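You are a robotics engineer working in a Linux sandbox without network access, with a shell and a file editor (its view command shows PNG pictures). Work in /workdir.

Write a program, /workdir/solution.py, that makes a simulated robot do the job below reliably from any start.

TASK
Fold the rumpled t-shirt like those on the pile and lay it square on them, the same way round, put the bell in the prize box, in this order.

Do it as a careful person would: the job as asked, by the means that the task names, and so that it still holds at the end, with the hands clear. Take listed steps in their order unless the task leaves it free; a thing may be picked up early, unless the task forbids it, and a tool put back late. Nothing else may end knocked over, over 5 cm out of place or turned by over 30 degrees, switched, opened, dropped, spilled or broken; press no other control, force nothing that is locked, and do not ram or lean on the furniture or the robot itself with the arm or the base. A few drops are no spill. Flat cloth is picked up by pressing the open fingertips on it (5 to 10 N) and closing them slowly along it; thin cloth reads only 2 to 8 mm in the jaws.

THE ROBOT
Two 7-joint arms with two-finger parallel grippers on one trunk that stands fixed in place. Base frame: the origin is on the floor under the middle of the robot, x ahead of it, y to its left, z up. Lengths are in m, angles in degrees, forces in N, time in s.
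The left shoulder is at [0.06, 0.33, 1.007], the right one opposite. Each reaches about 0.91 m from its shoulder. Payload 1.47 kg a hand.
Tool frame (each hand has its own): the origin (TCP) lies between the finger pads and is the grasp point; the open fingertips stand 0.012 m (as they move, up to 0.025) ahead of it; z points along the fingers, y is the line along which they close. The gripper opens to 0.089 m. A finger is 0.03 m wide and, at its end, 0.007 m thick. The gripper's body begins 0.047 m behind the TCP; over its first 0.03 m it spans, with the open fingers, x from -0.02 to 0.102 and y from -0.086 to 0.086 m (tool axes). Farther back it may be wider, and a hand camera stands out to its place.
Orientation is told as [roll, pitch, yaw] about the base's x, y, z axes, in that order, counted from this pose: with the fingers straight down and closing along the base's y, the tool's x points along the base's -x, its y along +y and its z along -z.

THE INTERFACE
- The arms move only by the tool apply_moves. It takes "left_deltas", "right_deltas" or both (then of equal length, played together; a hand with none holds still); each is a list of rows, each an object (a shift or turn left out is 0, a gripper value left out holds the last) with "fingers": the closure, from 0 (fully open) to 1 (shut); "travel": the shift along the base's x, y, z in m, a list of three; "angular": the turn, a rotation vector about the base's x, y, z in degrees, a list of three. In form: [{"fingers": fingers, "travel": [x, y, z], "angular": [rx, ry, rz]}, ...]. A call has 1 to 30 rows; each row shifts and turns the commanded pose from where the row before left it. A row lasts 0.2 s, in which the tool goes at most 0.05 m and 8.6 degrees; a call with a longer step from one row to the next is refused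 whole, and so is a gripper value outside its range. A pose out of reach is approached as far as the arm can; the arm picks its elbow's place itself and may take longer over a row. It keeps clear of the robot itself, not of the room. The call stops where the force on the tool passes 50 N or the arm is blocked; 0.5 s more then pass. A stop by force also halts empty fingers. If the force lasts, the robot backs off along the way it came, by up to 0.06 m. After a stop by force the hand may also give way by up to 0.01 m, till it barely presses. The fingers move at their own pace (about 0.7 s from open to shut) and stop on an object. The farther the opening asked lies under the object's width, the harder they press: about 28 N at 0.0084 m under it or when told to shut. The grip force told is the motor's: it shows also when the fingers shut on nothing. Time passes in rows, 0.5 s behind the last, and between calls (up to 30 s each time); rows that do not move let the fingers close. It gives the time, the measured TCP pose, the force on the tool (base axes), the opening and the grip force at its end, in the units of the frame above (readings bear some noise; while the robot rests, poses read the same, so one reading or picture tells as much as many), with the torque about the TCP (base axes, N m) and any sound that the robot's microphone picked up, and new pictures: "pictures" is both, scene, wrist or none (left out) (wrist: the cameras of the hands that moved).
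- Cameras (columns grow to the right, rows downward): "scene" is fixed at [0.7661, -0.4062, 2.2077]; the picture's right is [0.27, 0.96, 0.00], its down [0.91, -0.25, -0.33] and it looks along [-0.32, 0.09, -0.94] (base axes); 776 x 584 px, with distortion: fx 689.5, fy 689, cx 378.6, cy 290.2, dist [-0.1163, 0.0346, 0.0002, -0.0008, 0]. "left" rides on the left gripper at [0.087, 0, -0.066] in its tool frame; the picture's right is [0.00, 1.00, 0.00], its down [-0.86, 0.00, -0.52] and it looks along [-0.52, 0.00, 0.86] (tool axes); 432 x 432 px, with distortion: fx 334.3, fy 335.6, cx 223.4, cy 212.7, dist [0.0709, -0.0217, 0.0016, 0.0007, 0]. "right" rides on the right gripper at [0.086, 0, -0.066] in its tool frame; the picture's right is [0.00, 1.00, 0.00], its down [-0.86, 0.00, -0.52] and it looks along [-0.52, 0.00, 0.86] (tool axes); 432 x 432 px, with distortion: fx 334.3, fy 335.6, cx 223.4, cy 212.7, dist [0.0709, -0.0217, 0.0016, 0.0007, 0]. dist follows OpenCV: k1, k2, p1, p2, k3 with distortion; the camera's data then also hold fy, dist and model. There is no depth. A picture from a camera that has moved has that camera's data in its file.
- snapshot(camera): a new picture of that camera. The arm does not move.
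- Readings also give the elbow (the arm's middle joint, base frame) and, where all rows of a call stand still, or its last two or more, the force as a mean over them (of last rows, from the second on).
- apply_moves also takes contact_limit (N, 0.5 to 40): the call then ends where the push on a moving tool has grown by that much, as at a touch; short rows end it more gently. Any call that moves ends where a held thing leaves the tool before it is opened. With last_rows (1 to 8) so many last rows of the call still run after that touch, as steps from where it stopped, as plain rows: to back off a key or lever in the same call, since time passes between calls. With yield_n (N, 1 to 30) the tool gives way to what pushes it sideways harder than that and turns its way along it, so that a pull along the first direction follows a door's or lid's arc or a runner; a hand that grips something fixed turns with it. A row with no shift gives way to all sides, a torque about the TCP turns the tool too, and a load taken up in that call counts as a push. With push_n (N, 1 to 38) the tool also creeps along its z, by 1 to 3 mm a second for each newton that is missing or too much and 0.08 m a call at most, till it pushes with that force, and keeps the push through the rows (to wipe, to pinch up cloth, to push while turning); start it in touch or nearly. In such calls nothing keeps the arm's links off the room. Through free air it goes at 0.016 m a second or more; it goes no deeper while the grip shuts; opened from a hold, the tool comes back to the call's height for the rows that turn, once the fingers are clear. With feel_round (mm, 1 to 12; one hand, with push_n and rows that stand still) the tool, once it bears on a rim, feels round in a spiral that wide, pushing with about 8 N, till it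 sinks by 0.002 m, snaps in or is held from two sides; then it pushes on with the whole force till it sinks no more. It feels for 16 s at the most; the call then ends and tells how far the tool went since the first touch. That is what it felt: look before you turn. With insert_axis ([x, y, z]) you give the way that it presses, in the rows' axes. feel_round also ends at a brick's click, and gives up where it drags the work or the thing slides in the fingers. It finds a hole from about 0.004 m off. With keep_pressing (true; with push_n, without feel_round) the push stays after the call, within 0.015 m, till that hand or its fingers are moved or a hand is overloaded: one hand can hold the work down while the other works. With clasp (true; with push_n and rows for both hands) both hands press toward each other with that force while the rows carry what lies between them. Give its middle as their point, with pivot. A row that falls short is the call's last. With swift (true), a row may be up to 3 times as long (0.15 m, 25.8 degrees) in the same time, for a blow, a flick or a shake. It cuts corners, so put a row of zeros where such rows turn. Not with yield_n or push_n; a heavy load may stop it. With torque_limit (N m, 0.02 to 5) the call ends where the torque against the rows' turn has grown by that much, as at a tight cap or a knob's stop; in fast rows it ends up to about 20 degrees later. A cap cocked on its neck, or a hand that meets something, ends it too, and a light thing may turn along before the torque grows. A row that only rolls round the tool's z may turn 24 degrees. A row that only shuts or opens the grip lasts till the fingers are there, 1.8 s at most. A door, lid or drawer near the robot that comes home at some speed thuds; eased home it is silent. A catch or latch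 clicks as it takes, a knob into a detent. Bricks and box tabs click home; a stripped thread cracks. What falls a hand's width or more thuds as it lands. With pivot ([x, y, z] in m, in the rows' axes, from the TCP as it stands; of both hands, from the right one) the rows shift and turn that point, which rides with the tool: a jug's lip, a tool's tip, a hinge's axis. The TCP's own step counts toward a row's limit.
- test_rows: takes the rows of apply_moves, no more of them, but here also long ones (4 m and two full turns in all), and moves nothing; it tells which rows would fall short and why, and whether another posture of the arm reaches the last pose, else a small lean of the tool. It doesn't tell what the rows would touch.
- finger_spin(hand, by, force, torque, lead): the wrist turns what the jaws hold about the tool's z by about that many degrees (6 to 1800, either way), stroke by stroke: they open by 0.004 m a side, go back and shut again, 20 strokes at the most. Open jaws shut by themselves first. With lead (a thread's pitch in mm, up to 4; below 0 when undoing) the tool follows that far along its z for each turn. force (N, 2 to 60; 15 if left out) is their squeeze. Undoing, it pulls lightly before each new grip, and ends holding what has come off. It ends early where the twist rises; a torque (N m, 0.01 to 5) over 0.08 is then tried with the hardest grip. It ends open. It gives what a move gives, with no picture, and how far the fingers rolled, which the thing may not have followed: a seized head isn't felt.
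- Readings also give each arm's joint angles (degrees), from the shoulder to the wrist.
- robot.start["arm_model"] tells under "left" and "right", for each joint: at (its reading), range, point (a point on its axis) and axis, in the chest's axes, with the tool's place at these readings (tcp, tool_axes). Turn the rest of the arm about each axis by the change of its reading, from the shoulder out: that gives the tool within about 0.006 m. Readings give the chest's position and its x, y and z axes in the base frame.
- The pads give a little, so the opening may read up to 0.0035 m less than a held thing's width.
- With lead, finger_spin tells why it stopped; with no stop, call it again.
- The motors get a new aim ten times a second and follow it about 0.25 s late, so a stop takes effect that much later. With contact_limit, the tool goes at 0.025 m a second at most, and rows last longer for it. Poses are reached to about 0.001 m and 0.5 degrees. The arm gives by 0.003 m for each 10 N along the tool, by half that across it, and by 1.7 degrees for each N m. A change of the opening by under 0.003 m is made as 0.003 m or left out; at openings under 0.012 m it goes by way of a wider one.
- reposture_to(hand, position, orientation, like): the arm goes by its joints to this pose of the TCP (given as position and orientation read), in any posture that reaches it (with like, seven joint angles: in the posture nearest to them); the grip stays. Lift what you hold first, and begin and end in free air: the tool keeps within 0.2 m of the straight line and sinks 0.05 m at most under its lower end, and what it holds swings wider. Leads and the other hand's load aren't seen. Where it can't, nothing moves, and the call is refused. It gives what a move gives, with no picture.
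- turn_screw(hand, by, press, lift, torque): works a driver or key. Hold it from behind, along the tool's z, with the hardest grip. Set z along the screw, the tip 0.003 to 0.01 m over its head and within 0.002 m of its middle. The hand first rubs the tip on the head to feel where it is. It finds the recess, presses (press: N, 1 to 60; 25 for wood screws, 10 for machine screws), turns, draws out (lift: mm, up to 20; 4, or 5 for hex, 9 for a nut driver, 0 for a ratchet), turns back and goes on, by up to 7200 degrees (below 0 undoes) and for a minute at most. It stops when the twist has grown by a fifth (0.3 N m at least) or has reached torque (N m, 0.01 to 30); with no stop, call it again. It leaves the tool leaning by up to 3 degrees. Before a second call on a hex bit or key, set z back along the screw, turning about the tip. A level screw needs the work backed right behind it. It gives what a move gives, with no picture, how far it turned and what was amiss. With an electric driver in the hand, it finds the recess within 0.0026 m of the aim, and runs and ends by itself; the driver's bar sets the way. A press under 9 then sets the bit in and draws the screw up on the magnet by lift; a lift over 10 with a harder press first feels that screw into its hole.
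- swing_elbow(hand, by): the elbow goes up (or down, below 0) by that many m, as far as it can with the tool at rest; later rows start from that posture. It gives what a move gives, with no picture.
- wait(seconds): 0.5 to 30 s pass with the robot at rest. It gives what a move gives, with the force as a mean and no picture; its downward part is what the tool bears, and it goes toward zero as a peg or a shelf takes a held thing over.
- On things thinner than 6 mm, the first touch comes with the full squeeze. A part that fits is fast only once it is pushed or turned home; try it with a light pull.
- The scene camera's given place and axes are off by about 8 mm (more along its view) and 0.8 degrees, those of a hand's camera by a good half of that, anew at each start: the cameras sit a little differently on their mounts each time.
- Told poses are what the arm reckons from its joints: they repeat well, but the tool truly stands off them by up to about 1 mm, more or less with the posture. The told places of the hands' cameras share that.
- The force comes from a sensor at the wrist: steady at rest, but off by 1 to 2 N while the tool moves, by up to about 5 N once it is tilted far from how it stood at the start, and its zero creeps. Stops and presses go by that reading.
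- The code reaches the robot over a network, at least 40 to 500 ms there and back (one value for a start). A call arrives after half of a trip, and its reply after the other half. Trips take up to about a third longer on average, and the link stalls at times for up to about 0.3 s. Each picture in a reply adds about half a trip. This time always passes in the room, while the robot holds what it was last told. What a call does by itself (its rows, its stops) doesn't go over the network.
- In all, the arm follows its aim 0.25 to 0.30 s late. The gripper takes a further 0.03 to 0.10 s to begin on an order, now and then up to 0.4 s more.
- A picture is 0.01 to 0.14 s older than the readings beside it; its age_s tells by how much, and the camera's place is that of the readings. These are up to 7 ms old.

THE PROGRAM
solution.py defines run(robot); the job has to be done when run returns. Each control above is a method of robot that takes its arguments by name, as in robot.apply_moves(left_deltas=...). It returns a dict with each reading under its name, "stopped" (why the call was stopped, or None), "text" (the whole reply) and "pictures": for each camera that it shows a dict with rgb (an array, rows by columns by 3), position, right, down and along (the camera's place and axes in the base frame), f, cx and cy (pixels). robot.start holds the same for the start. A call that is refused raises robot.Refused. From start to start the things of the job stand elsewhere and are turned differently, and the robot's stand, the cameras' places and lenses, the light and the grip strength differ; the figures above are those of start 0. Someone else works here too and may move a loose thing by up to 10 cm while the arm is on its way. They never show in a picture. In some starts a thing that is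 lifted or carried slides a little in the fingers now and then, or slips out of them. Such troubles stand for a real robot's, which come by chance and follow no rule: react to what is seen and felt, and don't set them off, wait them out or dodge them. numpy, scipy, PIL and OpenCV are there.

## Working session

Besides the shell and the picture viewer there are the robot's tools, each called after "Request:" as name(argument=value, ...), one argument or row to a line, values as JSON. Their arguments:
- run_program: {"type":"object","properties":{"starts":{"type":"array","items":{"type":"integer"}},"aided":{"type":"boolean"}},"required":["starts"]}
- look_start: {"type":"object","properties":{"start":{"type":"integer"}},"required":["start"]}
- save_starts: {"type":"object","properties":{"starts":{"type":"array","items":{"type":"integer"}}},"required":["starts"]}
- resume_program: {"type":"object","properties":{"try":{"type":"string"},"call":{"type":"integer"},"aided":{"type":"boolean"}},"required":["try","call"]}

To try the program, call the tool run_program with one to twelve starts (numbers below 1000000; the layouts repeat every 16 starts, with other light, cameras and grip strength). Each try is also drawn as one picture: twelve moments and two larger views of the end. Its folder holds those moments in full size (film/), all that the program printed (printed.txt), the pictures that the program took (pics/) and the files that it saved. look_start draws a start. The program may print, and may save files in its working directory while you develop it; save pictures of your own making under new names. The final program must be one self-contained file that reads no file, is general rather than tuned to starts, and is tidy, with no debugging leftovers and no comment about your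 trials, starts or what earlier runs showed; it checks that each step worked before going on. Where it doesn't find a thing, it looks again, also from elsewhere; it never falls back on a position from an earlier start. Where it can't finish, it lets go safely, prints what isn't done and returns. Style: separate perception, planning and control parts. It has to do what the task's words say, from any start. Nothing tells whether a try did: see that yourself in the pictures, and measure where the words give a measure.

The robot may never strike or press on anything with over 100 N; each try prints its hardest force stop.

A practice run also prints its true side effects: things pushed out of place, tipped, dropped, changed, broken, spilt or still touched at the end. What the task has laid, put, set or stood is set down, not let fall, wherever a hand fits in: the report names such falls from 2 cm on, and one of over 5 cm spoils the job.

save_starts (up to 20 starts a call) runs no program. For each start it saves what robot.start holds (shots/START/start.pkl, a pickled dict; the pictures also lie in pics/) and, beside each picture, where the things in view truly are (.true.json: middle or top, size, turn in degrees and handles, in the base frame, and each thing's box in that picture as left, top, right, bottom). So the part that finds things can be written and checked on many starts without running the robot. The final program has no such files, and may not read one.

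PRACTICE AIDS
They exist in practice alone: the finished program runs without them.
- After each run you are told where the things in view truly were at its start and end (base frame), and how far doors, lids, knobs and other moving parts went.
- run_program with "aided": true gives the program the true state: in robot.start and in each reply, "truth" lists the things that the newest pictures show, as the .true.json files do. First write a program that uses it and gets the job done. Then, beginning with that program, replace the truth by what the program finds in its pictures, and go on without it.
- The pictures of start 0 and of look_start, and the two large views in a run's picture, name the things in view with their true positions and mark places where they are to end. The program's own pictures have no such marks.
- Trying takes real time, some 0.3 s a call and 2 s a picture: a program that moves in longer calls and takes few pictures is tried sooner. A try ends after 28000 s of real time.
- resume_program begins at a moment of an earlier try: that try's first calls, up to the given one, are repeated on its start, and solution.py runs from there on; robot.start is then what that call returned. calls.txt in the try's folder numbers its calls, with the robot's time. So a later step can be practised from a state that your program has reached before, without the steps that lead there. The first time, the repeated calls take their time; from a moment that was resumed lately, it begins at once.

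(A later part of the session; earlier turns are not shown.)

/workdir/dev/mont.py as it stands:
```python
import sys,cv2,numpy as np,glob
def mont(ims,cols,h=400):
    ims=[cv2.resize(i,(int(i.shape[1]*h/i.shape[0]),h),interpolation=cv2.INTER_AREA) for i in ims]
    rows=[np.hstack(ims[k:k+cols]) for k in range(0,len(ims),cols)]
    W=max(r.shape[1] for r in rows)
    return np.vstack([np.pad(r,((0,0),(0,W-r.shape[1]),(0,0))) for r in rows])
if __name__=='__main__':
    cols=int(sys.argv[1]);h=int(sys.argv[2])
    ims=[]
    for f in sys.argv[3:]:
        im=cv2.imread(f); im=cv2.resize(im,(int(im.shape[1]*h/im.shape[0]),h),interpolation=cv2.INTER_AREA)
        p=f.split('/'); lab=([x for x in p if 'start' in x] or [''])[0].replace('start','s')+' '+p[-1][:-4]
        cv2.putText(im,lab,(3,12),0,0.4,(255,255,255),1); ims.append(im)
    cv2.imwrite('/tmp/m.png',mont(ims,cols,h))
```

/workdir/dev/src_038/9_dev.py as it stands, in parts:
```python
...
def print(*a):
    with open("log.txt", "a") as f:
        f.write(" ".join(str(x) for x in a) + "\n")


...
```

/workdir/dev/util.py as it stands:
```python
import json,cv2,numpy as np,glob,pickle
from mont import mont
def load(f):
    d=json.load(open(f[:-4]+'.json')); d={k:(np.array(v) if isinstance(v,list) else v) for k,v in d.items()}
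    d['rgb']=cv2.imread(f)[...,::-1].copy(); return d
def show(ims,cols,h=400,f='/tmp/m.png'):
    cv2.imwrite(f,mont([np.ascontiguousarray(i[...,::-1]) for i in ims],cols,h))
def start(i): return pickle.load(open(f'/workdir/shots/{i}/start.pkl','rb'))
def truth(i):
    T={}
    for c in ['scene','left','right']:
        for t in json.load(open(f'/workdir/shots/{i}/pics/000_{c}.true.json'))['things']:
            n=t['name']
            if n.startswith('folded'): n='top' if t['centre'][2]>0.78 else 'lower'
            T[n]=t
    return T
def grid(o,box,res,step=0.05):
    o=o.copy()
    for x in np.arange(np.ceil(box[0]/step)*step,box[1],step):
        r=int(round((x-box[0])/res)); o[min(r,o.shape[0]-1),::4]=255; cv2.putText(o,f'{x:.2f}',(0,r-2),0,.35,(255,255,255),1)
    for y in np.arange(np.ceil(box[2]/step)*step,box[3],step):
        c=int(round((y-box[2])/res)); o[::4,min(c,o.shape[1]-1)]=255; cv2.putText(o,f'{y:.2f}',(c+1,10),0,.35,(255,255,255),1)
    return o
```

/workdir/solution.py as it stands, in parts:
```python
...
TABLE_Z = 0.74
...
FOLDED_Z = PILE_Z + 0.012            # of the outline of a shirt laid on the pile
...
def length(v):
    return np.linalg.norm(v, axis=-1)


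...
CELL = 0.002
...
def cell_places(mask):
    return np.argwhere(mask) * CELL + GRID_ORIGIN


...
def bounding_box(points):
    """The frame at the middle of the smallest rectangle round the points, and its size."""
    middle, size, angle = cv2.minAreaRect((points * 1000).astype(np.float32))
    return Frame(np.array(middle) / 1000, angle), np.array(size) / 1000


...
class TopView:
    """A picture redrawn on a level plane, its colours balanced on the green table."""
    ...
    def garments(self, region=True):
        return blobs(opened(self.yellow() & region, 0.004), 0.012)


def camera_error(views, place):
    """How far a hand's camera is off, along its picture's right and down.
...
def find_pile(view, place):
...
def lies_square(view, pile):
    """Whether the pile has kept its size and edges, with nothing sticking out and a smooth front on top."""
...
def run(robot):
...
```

View /tmp/m.png

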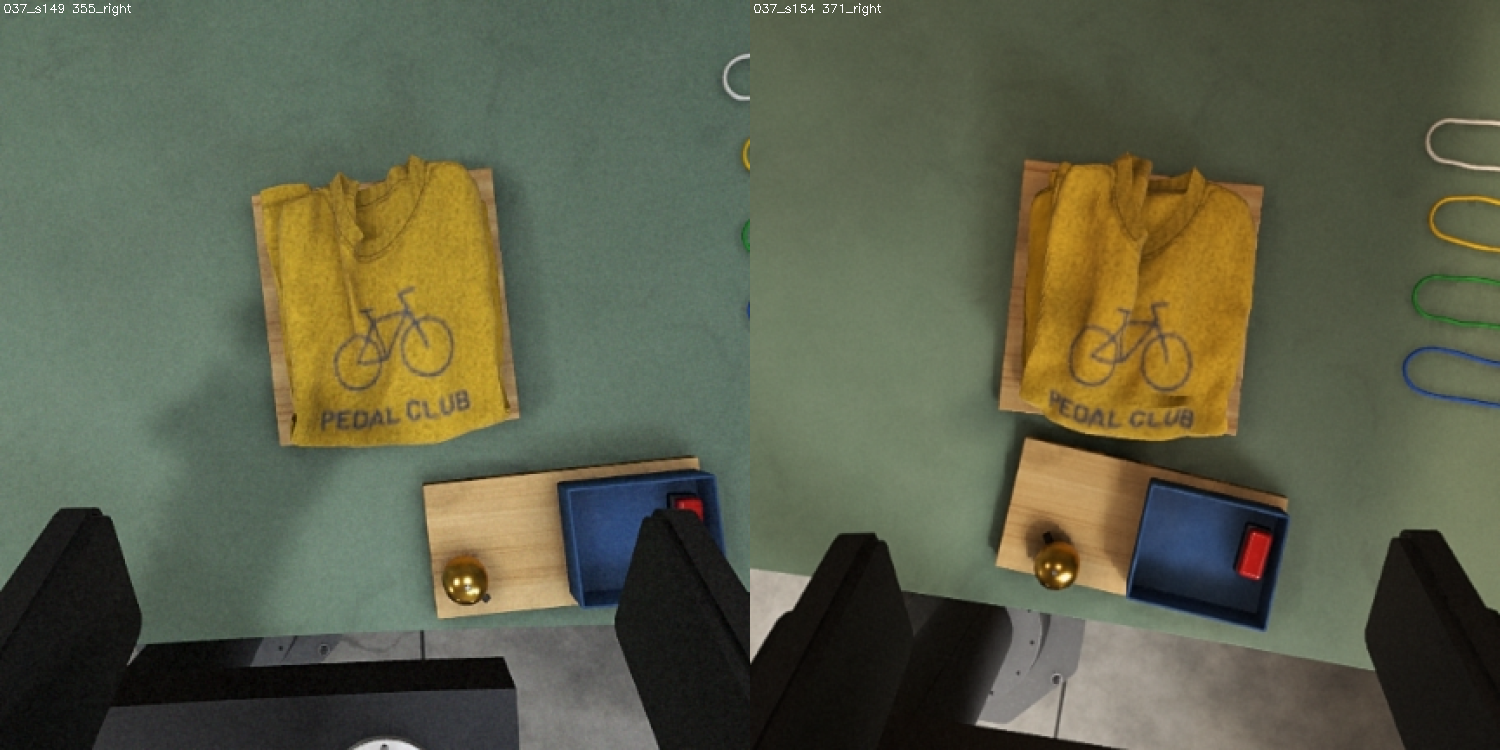

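Request:
run_program(
  starts=[160,161,162,163,164,165,166,168,169,170,172,175],
)

```text
start 160: the program ran to its end; ended at 381 s after 155 calls; force stops 0; side effects: none; picture: runs/038_start160/film.png
truly, at the start (base frame, m): yellow t-shirt middle [0.58, 0.052, 0.775], its own corners (two of the hem, then the upper outer ends) [[0.515, 0.043, 0.741], [0.576, 0.077, 0.741], [0.682, 0.017, 0.741], [0.594, 0.009, 0.741]], the middle of its top edge [0.59, 0.027, 0.816], 17% lying open; bell middle [0.301, -0.515, 0.754], turned 15.0 degrees; club box top [0.304, -0.769, 0.761], turned -92.0 degrees; prize box middle [0.304, -0.769, 0.774], turned -92.0 degrees; red reflector middle [0.313, -0.814, 0.772], turned -6.0 degrees; prize board middle [0.306, -0.706, 0.748], turned -92.0 degrees
truly, at the end (base frame, m): yellow t-shirt middle [0.549, -0.723, 0.811], its own corners (two of the hem, then the upper outer ends) [[0.663, -0.634, 0.816], [0.672, -0.774, 0.806], [0.588, -0.686, 0.811], [0.596, -0.732, 0.807]], the middle of its top edge [0.669, -0.742, 0.803], 29% lying open; bell middle [0.305, -0.761, 0.775], turned -37.0 degrees; club box top [0.304, -0.769, 0.761], turned -92.0 degrees; prize box middle [0.304, -0.769, 0.774], turned -92.0 degrees; red reflector middle [0.313, -0.814, 0.772], turned -6.0 degrees; prize board middle [0.306, -0.706, 0.748], turned -92.0 degrees
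truly, parts that move: light switch rocker turns from -7 (shut) to 7 (open) degrees: 7 at the start, 7 to 7 on the way, 7 at the end

start 161: the program ran to its end; ended at 402 s after 157 calls; force stops 0; side effects: none; picture: runs/038_start161/film.png
truly, at the start (base frame, m): yellow t-shirt middle [0.767, 0.396, 0.775], its own corners (two of the hem, then the upper outer ends) [[0.72, 0.351, 0.741], [0.75, 0.414, 0.741], [0.87, 0.428, 0.741], [0.804, 0.37, 0.741]], the middle of its top edge [0.79, 0.382, 0.816], 17% lying open; bell middle [0.39, -0.21, 0.773], turned 10.0 degrees; club box top [0.374, -0.394, 0.761], turned -88.0 degrees; prize board middle [0.371, -0.331, 0.748], turned -88.0 degrees; folded yellow t-shirt middle [0.595, -0.353, 0.788], turned -89.0 degrees; prize box middle [0.374, -0.394, 0.774], turned -88.0 degrees; folded yellow t-shirt middle [0.603, -0.348, 0.767], turned -91.0 degrees; t-shirt board middle [0.6, -0.35, 0.748], turned -90.0 degrees; red reflector middle [0.386, -0.438, 0.772], turned -2.0 degrees
truly, at the end (base frame, m): yellow t-shirt middle [0.59, -0.355, 0.812], its own corners (two of the hem, then the upper outer ends) [[0.715, -0.298, 0.805], [0.714, -0.397, 0.81], [0.615, -0.326, 0.811], [0.635, -0.388, 0.816]], the middle of its top edge [0.71, -0.368, 0.809], 28% lying open; bell middle [0.376, -0.383, 0.777], turned -97.0 degrees; club box top [0.374, -0.394, 0.761], turned -88.0 degrees; red reflector middle [0.386, -0.438, 0.772], turned -2.0 degrees

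start 162: the program ran to its end; ended at 2664 s after 967 calls; force stops 0; side effects: none; picture: runs/038_start162/film.png
truly, at the start (base frame, m): yellow t-shirt middle [0.654, 0.045, 0.775], its own corners (two of the hem, then the upper outer ends) [[0.594, 0.019, 0.741], [0.644, 0.068, 0.741], [0.762, 0.039, 0.741], [0.68, 0.008, 0.741]], the middle of its top edge [0.671, 0.024, 0.816], 17% lying open; bell middle [0.298, -0.479, 0.759], turned 146.0 degrees; club box top [0.368, -0.7, 0.761], turned -87.0 degrees; prize board middle [0.365, -0.637, 0.748], turned -87.0 degrees; prize box middle [0.368, -0.7, 0.774], turned -87.0 degrees; red reflector middle [0.38, -0.744, 0.772], turned -1.0 degrees; folded yellow t-shirt middle [0.601, -0.659, 0.788], turned -88.0 degrees; folded yellow t-shirt middle [0.61, -0.654, 0.767], turned -91.0 degrees
truly, at the end (base frame, m): yellow t-shirt middle [0.605, -0.657, 0.812], its own corners (two of the hem, then the upper outer ends) [[0.725, -0.587, 0.816], [0.731, -0.725, 0.809], [0.646, -0.666, 0.803], [0.656, -0.662, 0.804]], the middle of its top edge [0.723, -0.66, 0.81], 28% lying open; bell middle [0.364, -0.687, 0.777], turned 97.0 degrees; club box top [0.369, -0.702, 0.761], turned -87.0 degrees; prize box middle [0.369, -0.702, 0.774], turned -87.0 degrees; red reflector middle [0.38, -0.746, 0.772], turned -1.0 degrees; prize board middle [0.366, -0.639, 0.748], turned -87.0 degrees
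Not done: the t-shirt does not lie neatly folded on the pile.

start 163: the program ran to its end; ended at 413 s after 156 calls; force stops 0; side effects: none; picture: runs/038_start163/film.png
truly, at the start (base frame, m): yellow t-shirt middle [0.567, 0.306, 0.775], its own corners (two of the hem, then the upper outer ends) [[0.521, 0.259, 0.741], [0.549, 0.323, 0.741], [0.669, 0.341, 0.741], [0.604, 0.281, 0.741]], the middle of its top edge [0.59, 0.292, 0.816], 17% lying open; bell middle [0.231, -0.294, 0.756], turned 121.0 degrees; club box top [0.323, -0.421, 0.761], turned -89.0 degrees; prize board middle [0.322, -0.358, 0.748], turned -89.0 degrees; folded yellow t-shirt middle [0.542, -0.405, 0.788], turned -86.0 degrees; prize box middle [0.323, -0.421, 0.774], turned -89.0 degrees; folded yellow t-shirt middle [0.554, -0.398, 0.767], turned -89.0 degrees; red reflector middle [0.334, -0.466, 0.772], turned -3.0 degrees; t-shirt board middle [0.548, -0.402, 0.748], turned -87.0 degrees
truly, at the end (base frame, m): yellow t-shirt middle [0.54, -0.402, 0.811], its own corners (two of the hem, then the upper outer ends) [[0.662, -0.329, 0.805], [0.659, -0.467, 0.807], [0.599, -0.383, 0.804], [0.595, -0.432, 0.809]], the middle of its top edge [0.659, -0.398, 0.802], 28% lying open; bell middle [0.329, -0.411, 0.777], turned 35.0 degrees; club box top [0.323, -0.421, 0.761], turned -89.0 degrees; red reflector middle [0.334, -0.466, 0.772], turned -3.0 degrees; prize box middle [0.323, -0.421, 0.774], turned -89.0 degrees

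start 164: the program ran to its end; ended at 418 s after 150 calls; force stops 0; side effects: none; picture: runs/038_start164/film.png
truly, at the start (base frame, m): yellow t-shirt middle [0.6, 0.616, 0.775], its own corners (two of the hem, then the upper outer ends) [[0.546, 0.579, 0.741], [0.586, 0.636, 0.741], [0.707, 0.629, 0.741], [0.632, 0.583, 0.741]], the middle of its top edge [0.62, 0.597, 0.816], 17% lying open; bell middle [0.282, 0.034, 0.773], turned -123.0 degrees; club box top [0.316, -0.122, 0.761], turned -93.0 degrees; folded yellow t-shirt middle [0.548, -0.114, 0.788], turned -83.0 degrees; folded yellow t-shirt middle [0.56, -0.104, 0.767], turned -85.0 degrees; t-shirt board middle [0.553, -0.111, 0.748], turned -84.0 degrees; prize board middle [0.319, -0.059, 0.748], turned -93.0 degrees; prize box middle [0.316, -0.122, 0.774], turned -93.0 degrees; red reflector middle [0.323, -0.167, 0.772], turned -7.0 degrees
truly, at the end (base frame, m): yellow t-shirt middle [0.542, -0.112, 0.81], its own corners (two of the hem, then the upper outer ends) [[0.662, -0.046, 0.808], [0.668, -0.186, 0.809], [0.592, -0.134, 0.813], [0.597, -0.131, 0.804]], the middle of its top edge [0.656, -0.096, 0.806], 28% lying open; bell middle [0.318, -0.105, 0.777], turned -89.0 degrees; club box top [0.316, -0.122, 0.761], turned -93.0 degrees
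The left arm keeps its posture: a move was refused (it found no way there; nothing moved).

start 165: the program ran to its end; ended at 386 s after 161 calls; force stops 0; side effects: none; picture: runs/038_start165/film.png
truly, at the start (base frame, m): yellow t-shirt middle [0.674, 0.185, 0.775], its own corners (two of the hem, then the upper outer ends) [[0.615, 0.156, 0.741], [0.663, 0.207, 0.741], [0.781, 0.183, 0.741], [0.701, 0.149, 0.741]], the middle of its top edge [0.691, 0.164, 0.816], 17% lying open; bell middle [0.275, -0.418, 0.773], turned -135.0 degrees; club box top [0.317, -0.58, 0.761], turned -86.0 degrees; folded yellow t-shirt middle [0.54, -0.492, 0.788], turned -85.0 degrees; prize board middle [0.312, -0.517, 0.748], turned -86.0 degrees; folded yellow t-shirt middle [0.553, -0.483, 0.767], turned -87.0 degrees; t-shirt board middle [0.545, -0.489, 0.748], turned -86.0 degrees
truly, at the end (base frame, m): yellow t-shirt middle [0.542, -0.489, 0.811], its own corners (two of the hem, then the upper outer ends) [[0.655, -0.418, 0.808], [0.673, -0.547, 0.806], [0.586, -0.469, 0.805], [0.59, -0.515, 0.811]], the middle of its top edge [0.66, -0.48, 0.805], 28% lying open; bell middle [0.316, -0.56, 0.777], turned 121.0 degrees; club box top [0.317, -0.58, 0.761], turned -86.0 degrees; red reflector middle [0.33, -0.624, 0.772], turned 0.0 degrees; prize box middle [0.317, -0.58, 0.774], turned -86.0 degrees; prize board middle [0.312, -0.517, 0.748], turned -86.0 degrees

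start 166: the program ran to its end; ended at 432 s after 164 calls; force stops 0; side effects: none; picture: runs/038_start166/film.png
truly, at the start (base frame, m): yellow t-shirt middle [0.673, 0.083, 0.775], its own corners (two of the hem, then the upper outer ends) [[0.613, 0.057, 0.741], [0.663, 0.106, 0.741], [0.781, 0.077, 0.741], [0.699, 0.046, 0.741]], the middle of its top edge [0.69, 0.062, 0.816], 17% lying open; bell middle [0.298, -0.492, 0.773], turned -127.0 degrees; club box top [0.33, -0.621, 0.761], turned -91.0 degrees; red reflector middle [0.339, -0.666, 0.772], turned -5.0 degrees; prize box middle [0.33, -0.621, 0.774], turned -91.0 degrees
truly, at the end (base frame, m): yellow t-shirt middle [0.548, -0.645, 0.812], its own corners (two of the hem, then the upper outer ends) [[0.673, -0.581, 0.807], [0.676, -0.701, 0.806], [0.575, -0.641, 0.803], [0.592, -0.617, 0.805]], the middle of its top edge [0.665, -0.654, 0.805], 27% lying open; bell middle [0.324, -0.61, 0.777], turned -140.0 degrees; club box top [0.33, -0.621, 0.761], turned -91.0 degrees; red reflector middle [0.339, -0.666, 0.772], turned -5.0 degrees; prize box middle [0.33, -0.621, 0.774], turned -91.0 degrees; prize board middle [0.331, -0.558, 0.748], turned -91.0 degrees

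start 168: the program ran to its end; ended at 457 s after 174 calls; force stops 0; side effects: none; picture: runs/038_start168/film.png
truly, at the start (base frame, m): yellow t-shirt middle [0.674, 0.107, 0.775], its own corners (two of the hem, then the upper outer ends) [[0.623, 0.067, 0.741], [0.659, 0.127, 0.741], [0.78, 0.129, 0.741], [0.709, 0.078, 0.741]], the middle of its top edge [0.696, 0.091, 0.816], 17% lying open; bell middle [0.317, -0.41, 0.773], turned -111.0 degrees; club box top [0.364, -0.583, 0.761], turned -88.0 degrees; prize board middle [0.362, -0.52, 0.748], turned -88.0 degrees; prize box middle [0.364, -0.583, 0.774], turned -88.0 degrees; red reflector middle [0.375, -0.627, 0.772], turned -2.0 degrees; folded yellow t-shirt middle [0.595, -0.553, 0.788], turned -89.0 degrees; folded yellow t-shirt middle [0.603, -0.548, 0.767], turned -91.0 degrees; t-shirt board middle [0.6, -0.55, 0.748], turned -90.0 degrees
truly, at the end (base frame, m): yellow t-shirt middle [0.59, -0.542, 0.811], its own corners (two of the hem, then the upper outer ends) [[0.71, -0.481, 0.804], [0.708, -0.596, 0.805], [0.633, -0.544, 0.804], [0.625, -0.498, 0.818]], the middle of its top edge [0.713, -0.55, 0.81], 27% lying open; bell middle [0.356, -0.571, 0.777], turned -146.0 degrees; club box top [0.364, -0.583, 0.761], turned -88.0 degrees; red reflector middle [0.375, -0.627, 0.772], turned -2.0 degrees; prize box middle [0.364, -0.583, 0.774], turned -88.0 degrees; prize board middle [0.362, -0.52, 0.748], turned -88.0 degrees
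truly, parts that move: light switch rocker turns from -7 (shut) to 7 (open) degrees: 7 at the start, 7 to 7 on the way, 7 at the end
Trying again: the bell is no longer under the hand.

start 169: the program ran to its end; ended at 1637 s after 579 calls; force stops 0; side effects: none; picture: runs/038_start169/film.png
truly, at the start (base frame, m): yellow t-shirt middle [0.672, 0.492, 0.775], its own corners (two of the hem, then the upper outer ends) [[0.611, 0.468, 0.741], [0.663, 0.515, 0.741], [0.78, 0.481, 0.741], [0.696, 0.453, 0.741]], the middle of its top edge [0.688, 0.47, 0.816], 17% lying open; bell middle [0.273, -0.196, 0.773], turned 142.0 degrees; club box top [0.321, -0.364, 0.761], turned -89.0 degrees; prize board middle [0.32, -0.301, 0.748], turned -89.0 degrees; folded yellow t-shirt middle [0.55, -0.317, 0.788], turned -84.0 degrees; prize box middle [0.321, -0.364, 0.774], turned -89.0 degrees; folded yellow t-shirt middle [0.562, -0.308, 0.767], turned -87.0 degrees; t-shirt board middle [0.555, -0.314, 0.748], turned -85.0 degrees; red reflector middle [0.331, -0.409, 0.772], turned -3.0 degrees
truly, at the end (base frame, m): yellow t-shirt middle [0.546, -0.314, 0.811], its own corners (two of the hem, then the upper outer ends) [[0.664, -0.237, 0.811], [0.664, -0.372, 0.809], [0.603, -0.332, 0.803], [0.6, -0.312, 0.804]], the middle of its top edge [0.664, -0.297, 0.8], 28% lying open; bell middle [0.328, -0.341, 0.777], turned 45.0 degrees; club box top [0.321, -0.364, 0.761], turned -90.0 degrees; red reflector middle [0.331, -0.409, 0.772], turned -4.0 degrees
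truly, parts that move: light switch rocker turns from -7 (shut) to 7 (open) degrees: 7 at the start, 7 to 7 on the way, 7 at the end
Withdrawing the right arm by its joints: the right hand fell short of its aim.
Withdrawing the right arm by its joints: the right hand fell short of its aim.
Withdrawing the right arm by its joints: the right hand fell short of its aim.
Withdrawing the right arm by its joints: the right hand fell short of its aim.
Withdrawing the right arm by its joints: the right hand fell short of its aim.
Withdrawing the right arm by its joints: the right hand fell short of its aim.

start 170: the program ran to its end; ended at 411 s after 157 calls; force stops 0; side effects: none; picture: runs/038_start170/film.png
truly, at the start (base frame, m): yellow t-shirt middle [0.659, 0.442, 0.775], its own corners (two of the hem, then the upper outer ends) [[0.601, 0.411, 0.741], [0.647, 0.464, 0.741], [0.767, 0.442, 0.741], [0.687, 0.406, 0.741]], the middle of its top edge [0.677, 0.421, 0.816], 17% lying open; bell middle [0.383, -0.195, 0.773], turned 33.0 degrees; club box top [0.418, -0.337, 0.761], turned -93.0 degrees; prize board middle [0.422, -0.274, 0.748], turned -93.0 degrees; prize box middle [0.418, -0.337, 0.774], turned -93.0 degrees; red reflector middle [0.425, -0.382, 0.772], turned -7.0 degrees; folded yellow t-shirt middle [0.641, -0.309, 0.788], turned -86.0 degrees
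truly, at the end (base frame, m): yellow t-shirt middle [0.64, -0.299, 0.813], its own corners (two of the hem, then the upper outer ends) [[0.763, -0.217, 0.81], [0.754, -0.373, 0.813], [0.69, -0.308, 0.803], [0.675, -0.298, 0.832]], the middle of its top edge [0.757, -0.284, 0.8], 28% lying open; bell middle [0.42, -0.311, 0.777], turned 96.0 degrees; club box top [0.418, -0.337, 0.761], turned -93.0 degrees

start 172: the program ran to its end; ended at 316 s after 126 calls; force stops 0; side effects: none; picture: runs/038_start172/film.png
truly, at the start (base frame, m): yellow t-shirt middle [0.642, 0.441, 0.775], its own corners (two of the hem, then the upper outer ends) [[0.577, 0.432, 0.741], [0.638, 0.466, 0.741], [0.744, 0.406, 0.741], [0.656, 0.398, 0.741]], the middle of its top edge [0.652, 0.416, 0.816], 17% lying open; bell middle [0.404, -0.119, 0.773], turned -33.0 degrees; club box top [0.361, -0.301, 0.761], turned -95.0 degrees; folded yellow t-shirt middle [0.596, -0.251, 0.788], turned -89.0 degrees; folded yellow t-shirt middle [0.604, -0.247, 0.767], turned -92.0 degrees; t-shirt board middle [0.601, -0.248, 0.748], turned -90.0 degrees; prize board middle [0.366, -0.238, 0.748], turned -95.0 degrees; prize box middle [0.361, -0.301, 0.774], turned -95.0 degrees; red reflector middle [0.367, -0.347, 0.772], turned -9.0 degrees
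truly, at the end (base frame, m): yellow t-shirt middle [0.589, -0.25, 0.813], its own corners (two of the hem, then the upper outer ends) [[0.707, -0.2, 0.811], [0.721, -0.294, 0.805], [0.598, -0.233, 0.819], [0.626, -0.277, 0.813]], the middle of its top edge [0.709, -0.262, 0.808], 27% lying open; bell middle [0.372, -0.281, 0.777], turned 42.0 degrees; club box top [0.361, -0.301, 0.761], turned -95.0 degrees
truly, parts that move: light switch rocker turns from -7 (shut) to 7 (open) degrees: 7 at the start, 7 to 7 on the way, 7 at the end

start 175: the program ran to its end; ended at 361 s after 148 calls; force stops 0; side effects: none; picture: runs/038_start175/film.png
truly, at the start (base frame, m): yellow t-shirt middle [0.676, 0.445, 0.775], its own corners (two of the hem, then the upper outer ends) [[0.618, 0.414, 0.741], [0.664, 0.466, 0.741], [0.784, 0.446, 0.741], [0.704, 0.409, 0.741]], the middle of its top edge [0.694, 0.424, 0.816], 17% lying open; bell middle [0.389, -0.053, 0.754], turned 176.0 degrees; club box top [0.366, -0.305, 0.761], turned -94.0 degrees; folded yellow t-shirt middle [0.599, -0.248, 0.788], turned -88.0 degrees; prize board middle [0.37, -0.242, 0.748], turned -94.0 degrees; folded yellow t-shirt middle [0.607, -0.243, 0.767], turned -91.0 degrees; t-shirt board middle [0.604, -0.245, 0.748], turned -89.0 degrees; prize box middle [0.366, -0.305, 0.774], turned -94.0 degrees; red reflector middle [0.373, -0.35, 0.772], turned -8.0 degrees
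truly, at the end (base frame, m): yellow t-shirt middle [0.596, -0.248, 0.81], its own corners (two of the hem, then the upper outer ends) [[0.717, -0.186, 0.808], [0.723, -0.32, 0.807], [0.643, -0.224, 0.803], [0.634, -0.281, 0.809]], the middle of its top edge [0.711, -0.242, 0.805], 28% lying open; bell middle [0.367, -0.287, 0.775], turned -135.0 degrees; club box top [0.366, -0.305, 0.761], turned -94.0 degrees
```

```bash
cd /workdir/dev; python3 fq.py 038; for d in ../runs/038_*; do echo $d $(stat -c %y $d/printed.txt | cut -c12-19); done
```

```text
160 164_right.png size 247x224 fill 0.89 W 191 205 217 217 223 collar w113 o-24 bike w123 o-11 | t 155 380.8 s apply_moves
161 165_right.png size 250x214 fill 0.92 W 196 202 208 214 212 collar w108 o-15 bike w122 o-8 | t 157 401.8 s apply_moves
162 1013_right.png size 239x222 fill 0.89 W 192 200 208 218 220 collar w98 o-6 bike w114 o-5 | t 967 2664.4 s apply_moves
163 165_right.png size 251x224 fill 0.87 W 186 198 208 220 222 collar w106 o+1 bike w118 o-3 | t 156 412.8 s apply_moves
164 158_right.png size 245x233 fill 0.86 W 193 199 211 223 231 collar w108 o+4 bike w116 o+3 | t 149 418.0 s apply_moves
165 170_right.png size 248x223 fill 0.90 W 196 208 216 218 222 collar w106 o-4 bike w121 o+1 | t 161 386.3 s apply_moves
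166 175_right.png size 242x210 fill 0.93 W 196 196 208 208 208 collar w127 o-5 bike w116 o-6 | t 164 432.2 s apply_moves
168 169_right.png size 252x214 fill 0.90 W 192 194 204 212 214 collar w110 o-8 bike w120 o-5 | t 174 456.7 s reposture_to
169 616_right.png size 252x219 fill 0.87 W 188 202 210 214 216 collar w105 o+7 bike w119 o-3 | t 579 1636.6 s apply_moves
170 165_right.png size 246x221 fill 0.88 W 187 195 209 213 219 collar w116 o+16 bike w117 o+8 | t 157 411.0 s apply_moves
172 131_right.png size 244x206 fill 0.93 W 192 196 202 206 206 collar w102 o-8 bike w122 o-10 | t 126 316.1 s apply_moves
175 155_right.png size 248x222 fill 0.89 W 192 198 210 218 222 collar w114 o+4 bike w114 o+2 | t 148 361.1 s apply_moves
../runs/038_start160 20:49:20
../runs/038_start161 20:49:17
../runs/038_start162 00:20:15
../runs/038_start163 20:50:48
../runs/038_start164 21:16:23
../runs/038_start165 20:50:52
../runs/038_start166 20:50:41
../runs/038_start168 21:31:07
../runs/038_start169 23:08:50
../runs/038_start170 20:50:47
../runs/038_start172 20:49:17
../runs/038_start175 20:50:55
```

View /tmp/m.png

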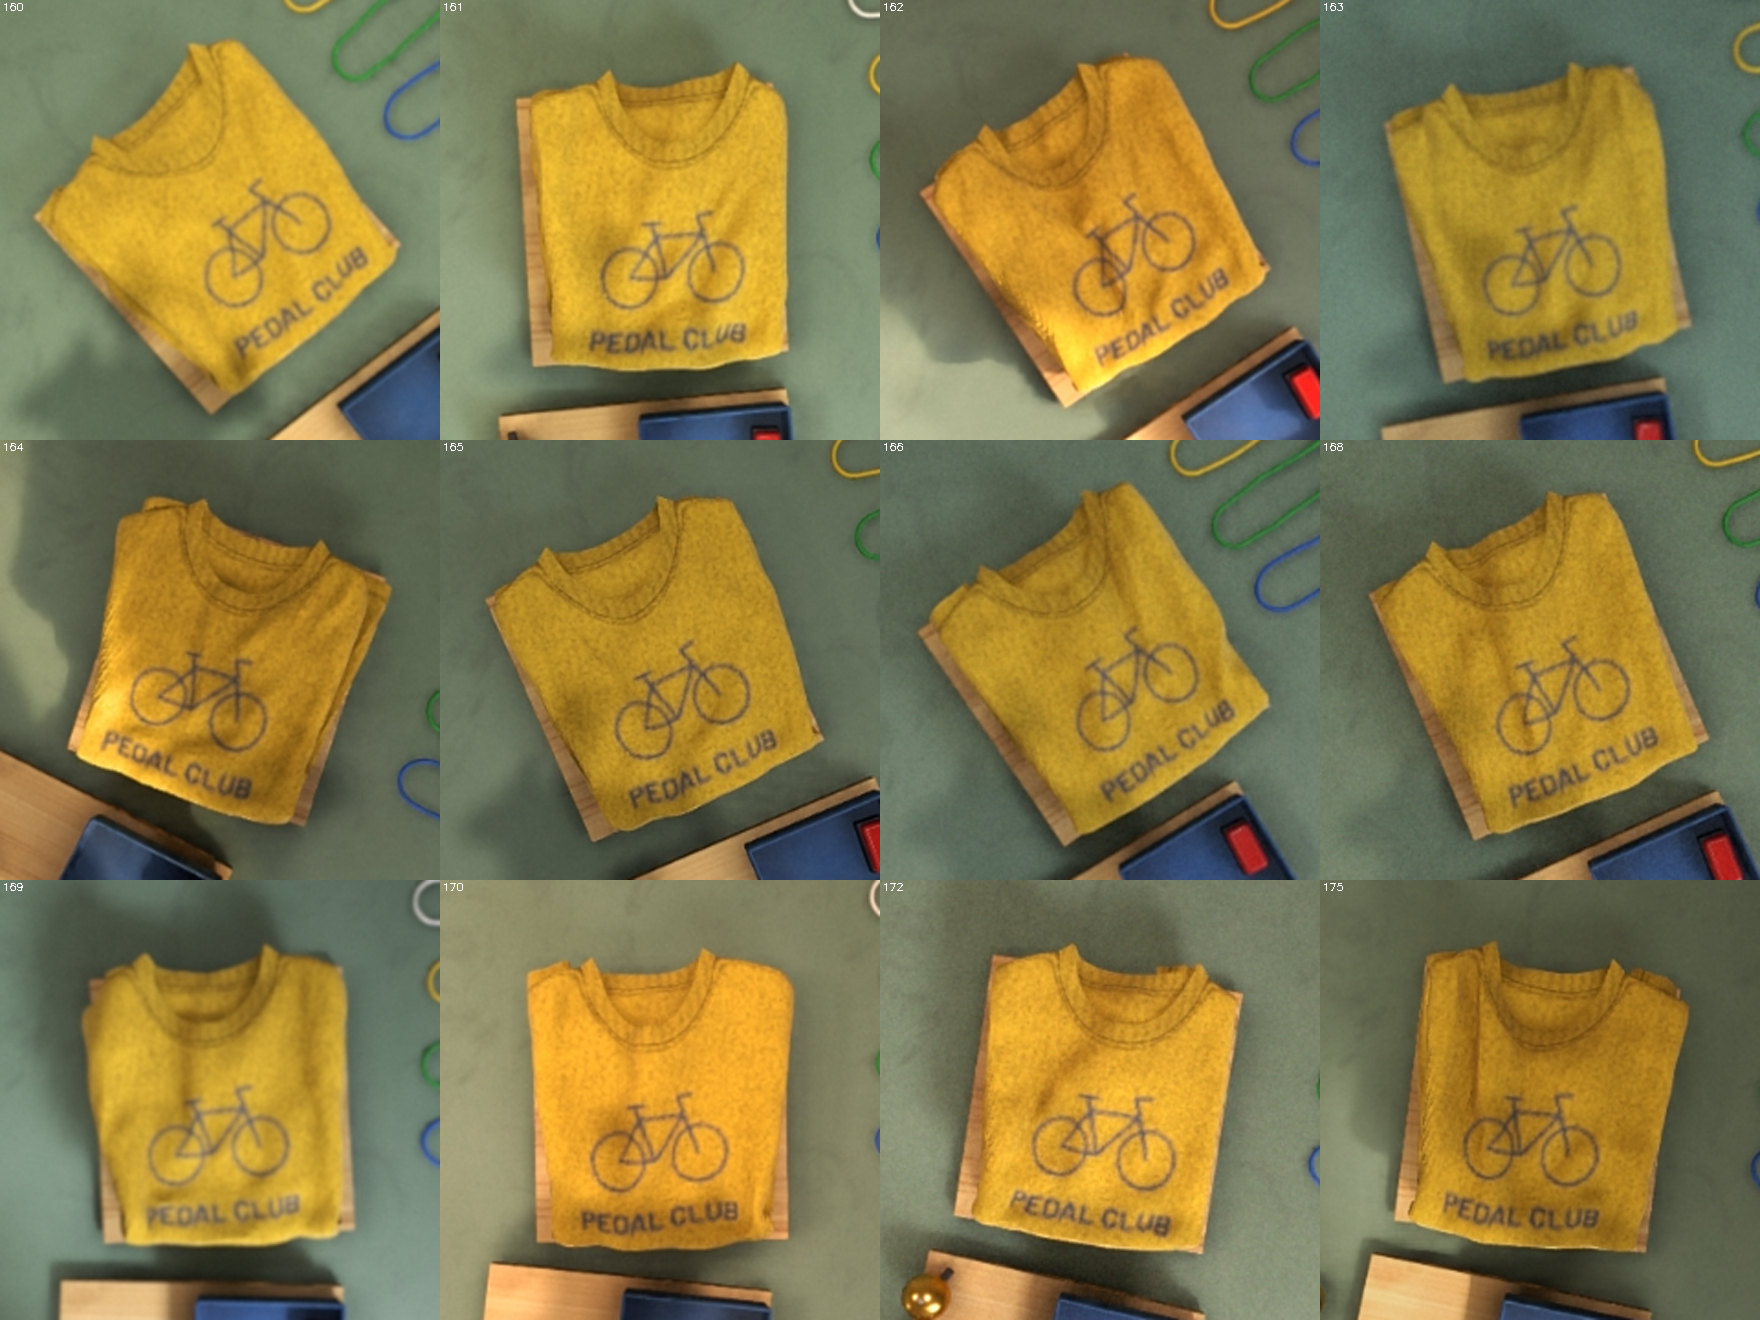

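```bash
cd /workdir/dev; cat > t9.py <<'E'
exec(open('/workdir/dev/lib.py').read())
import json,subprocess
def num(f): return int(os.path.basename(f).split('_')[0])
def J(f): return json.load(open(f[:-4]+'.json'))
show_=[]
for d in sorted(glob.glob('/workdir/runs/038_*')):
    P=[f for f in sorted(glob.glob(d+'/pics/*t.png'),key=num) if num(f)>0]
    k=[i for i,f in enumerate(P) if abs(J(f)['position'][2]-1.083)<.006][0]
    vs=[TopView(load(f),TABLE_Z+.008) for f in P[:2]]
    place=min((cell_places(m).mean(0) for m in vs[0].garments()),key=lambda p:length(p-vs[0].eye[:2]-[.05,0]))
    err=camera_error(vs,place); pile=find_pile(TopView(load(P[2]),TABLE_Z,True,err),place)
    v=TopView(load(P[k-1]),FOLDED_Z,True,err)
    print(d[-3:],(pile.size*1000).round(),lies_square(v,pile))
    if d[-3:] in('162','169'):
        last=-99
        for f in P[6:k]:
            if 'right' not in f: continue
            v=TopView(load(f),FOLDED_Z); G=v.garments()
            if len(G)==1 and G[0].sum()*CELL**2<.056 and length(cell_places(G[0]).mean(0)-v.eye[:2])<.13 and bounding_box(cell_places(G[0]))[1].max()<.3:
                if num(f)-last>30: show_.append(f)
                else: show_[-1]=f
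                last=num(f)
subprocess.run(['python3','mont.py','4','432',*show_])
E
timeout 240 python3 t9.py; cd ..; cat dev/src_038/[1-5]_*.py | grep -v "# DEV" | diff - solution.py && echo same
```

```text
   bicycle 123
VERDICT beyond [[0, -1], [14, 12]] out 6 ink 1210 10
160 [238. 215.] True
   bicycle 124
VERDICT beyond [[2, 4], [12, -2]] out 6 ink 1165 8
161 [240. 214.] True
   bicycle 116
VERDICT beyond [[-2, 8], [11, 8]] out 2 ink 951 9
162 [232. 208.] True
   bicycle 120
VERDICT beyond [[5, 3], [9, 7]] out 7 ink 1143 4
163 [241. 214.] True
   bicycle 117
VERDICT beyond [[8, 7], [3, 17]] out 4 ink 972 10
164 [235. 212.] True
   bicycle 122
VERDICT beyond [[2, 3], [15, 10]] out 4 ink 1147 6
165 [236. 214.] True
   bicycle 116
VERDICT beyond [[2, 3], [11, -1]] out 4 ink 1141 9
166 [233. 210.] True
   bicycle 122
VERDICT beyond [[4, -6], [10, 10]] out 6 ink 1257 10
168 [242. 214.] True
   bicycle 121
VERDICT beyond [[7, -1], [9, 10]] out 4 ink 1060 8
169 [238. 212.] True
   bicycle 117
VERDICT beyond [[4, -1], [12, 12]] out 4 ink 1089 8
170 [237. 212.] True
   bicycle 124
VERDICT beyond [[0, 0], [10, 0]] out 4 ink 1234 10
172 [236. 210.] True
   bicycle 116
VERDICT beyond [[6, 8], [6, 2]] out 4 ink 1133 6
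175 [238. 214.] True
same
```

View /tmp/m.png

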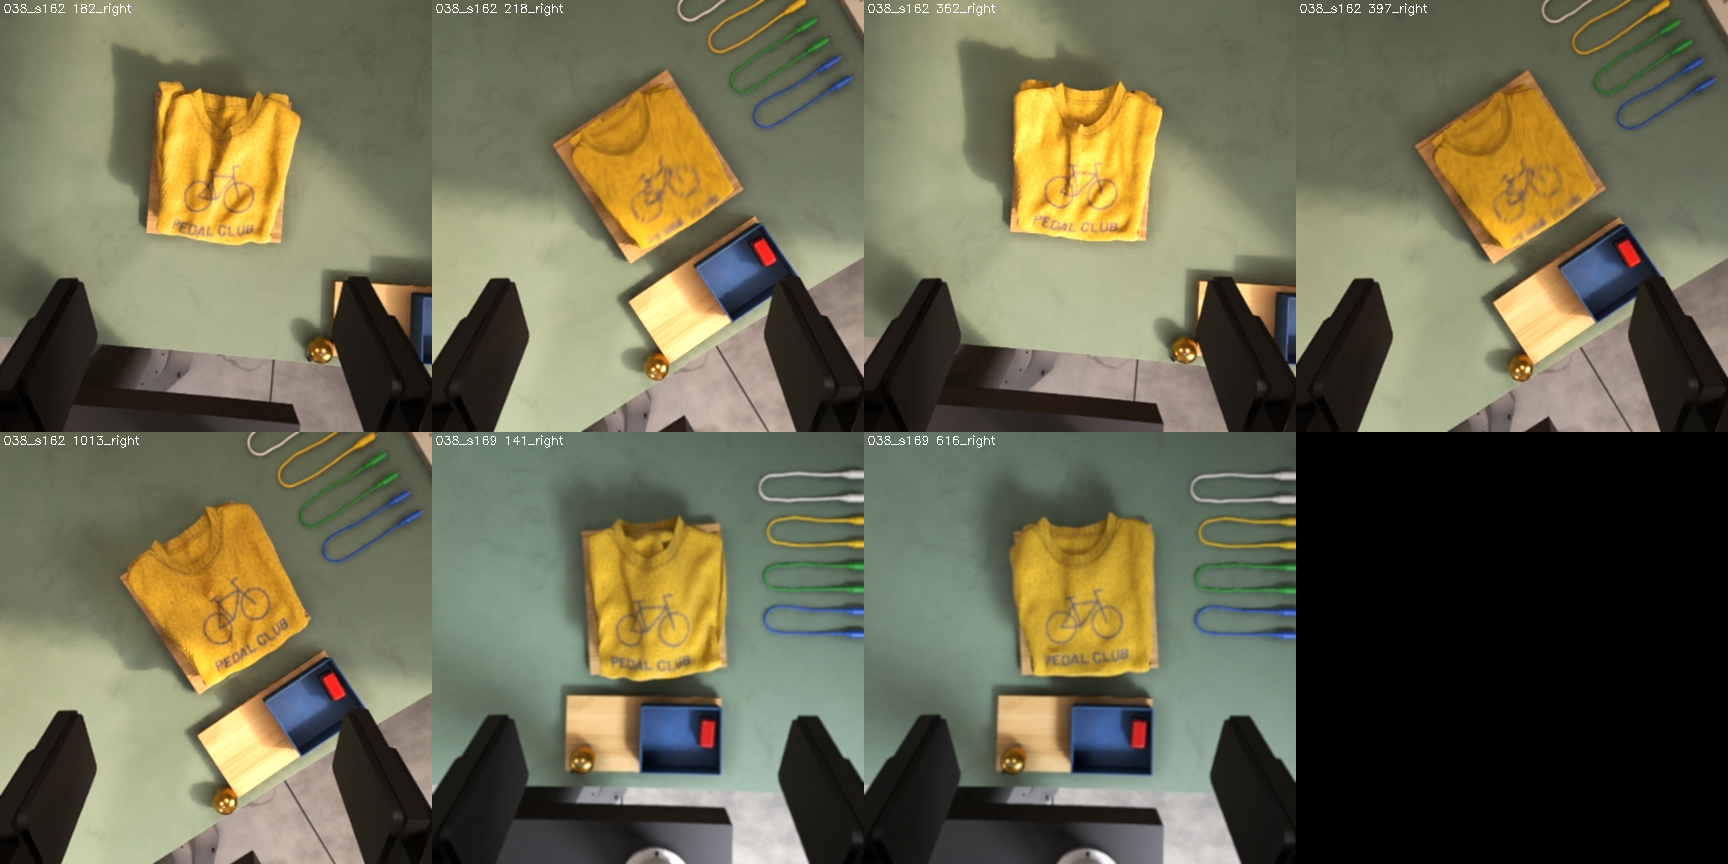

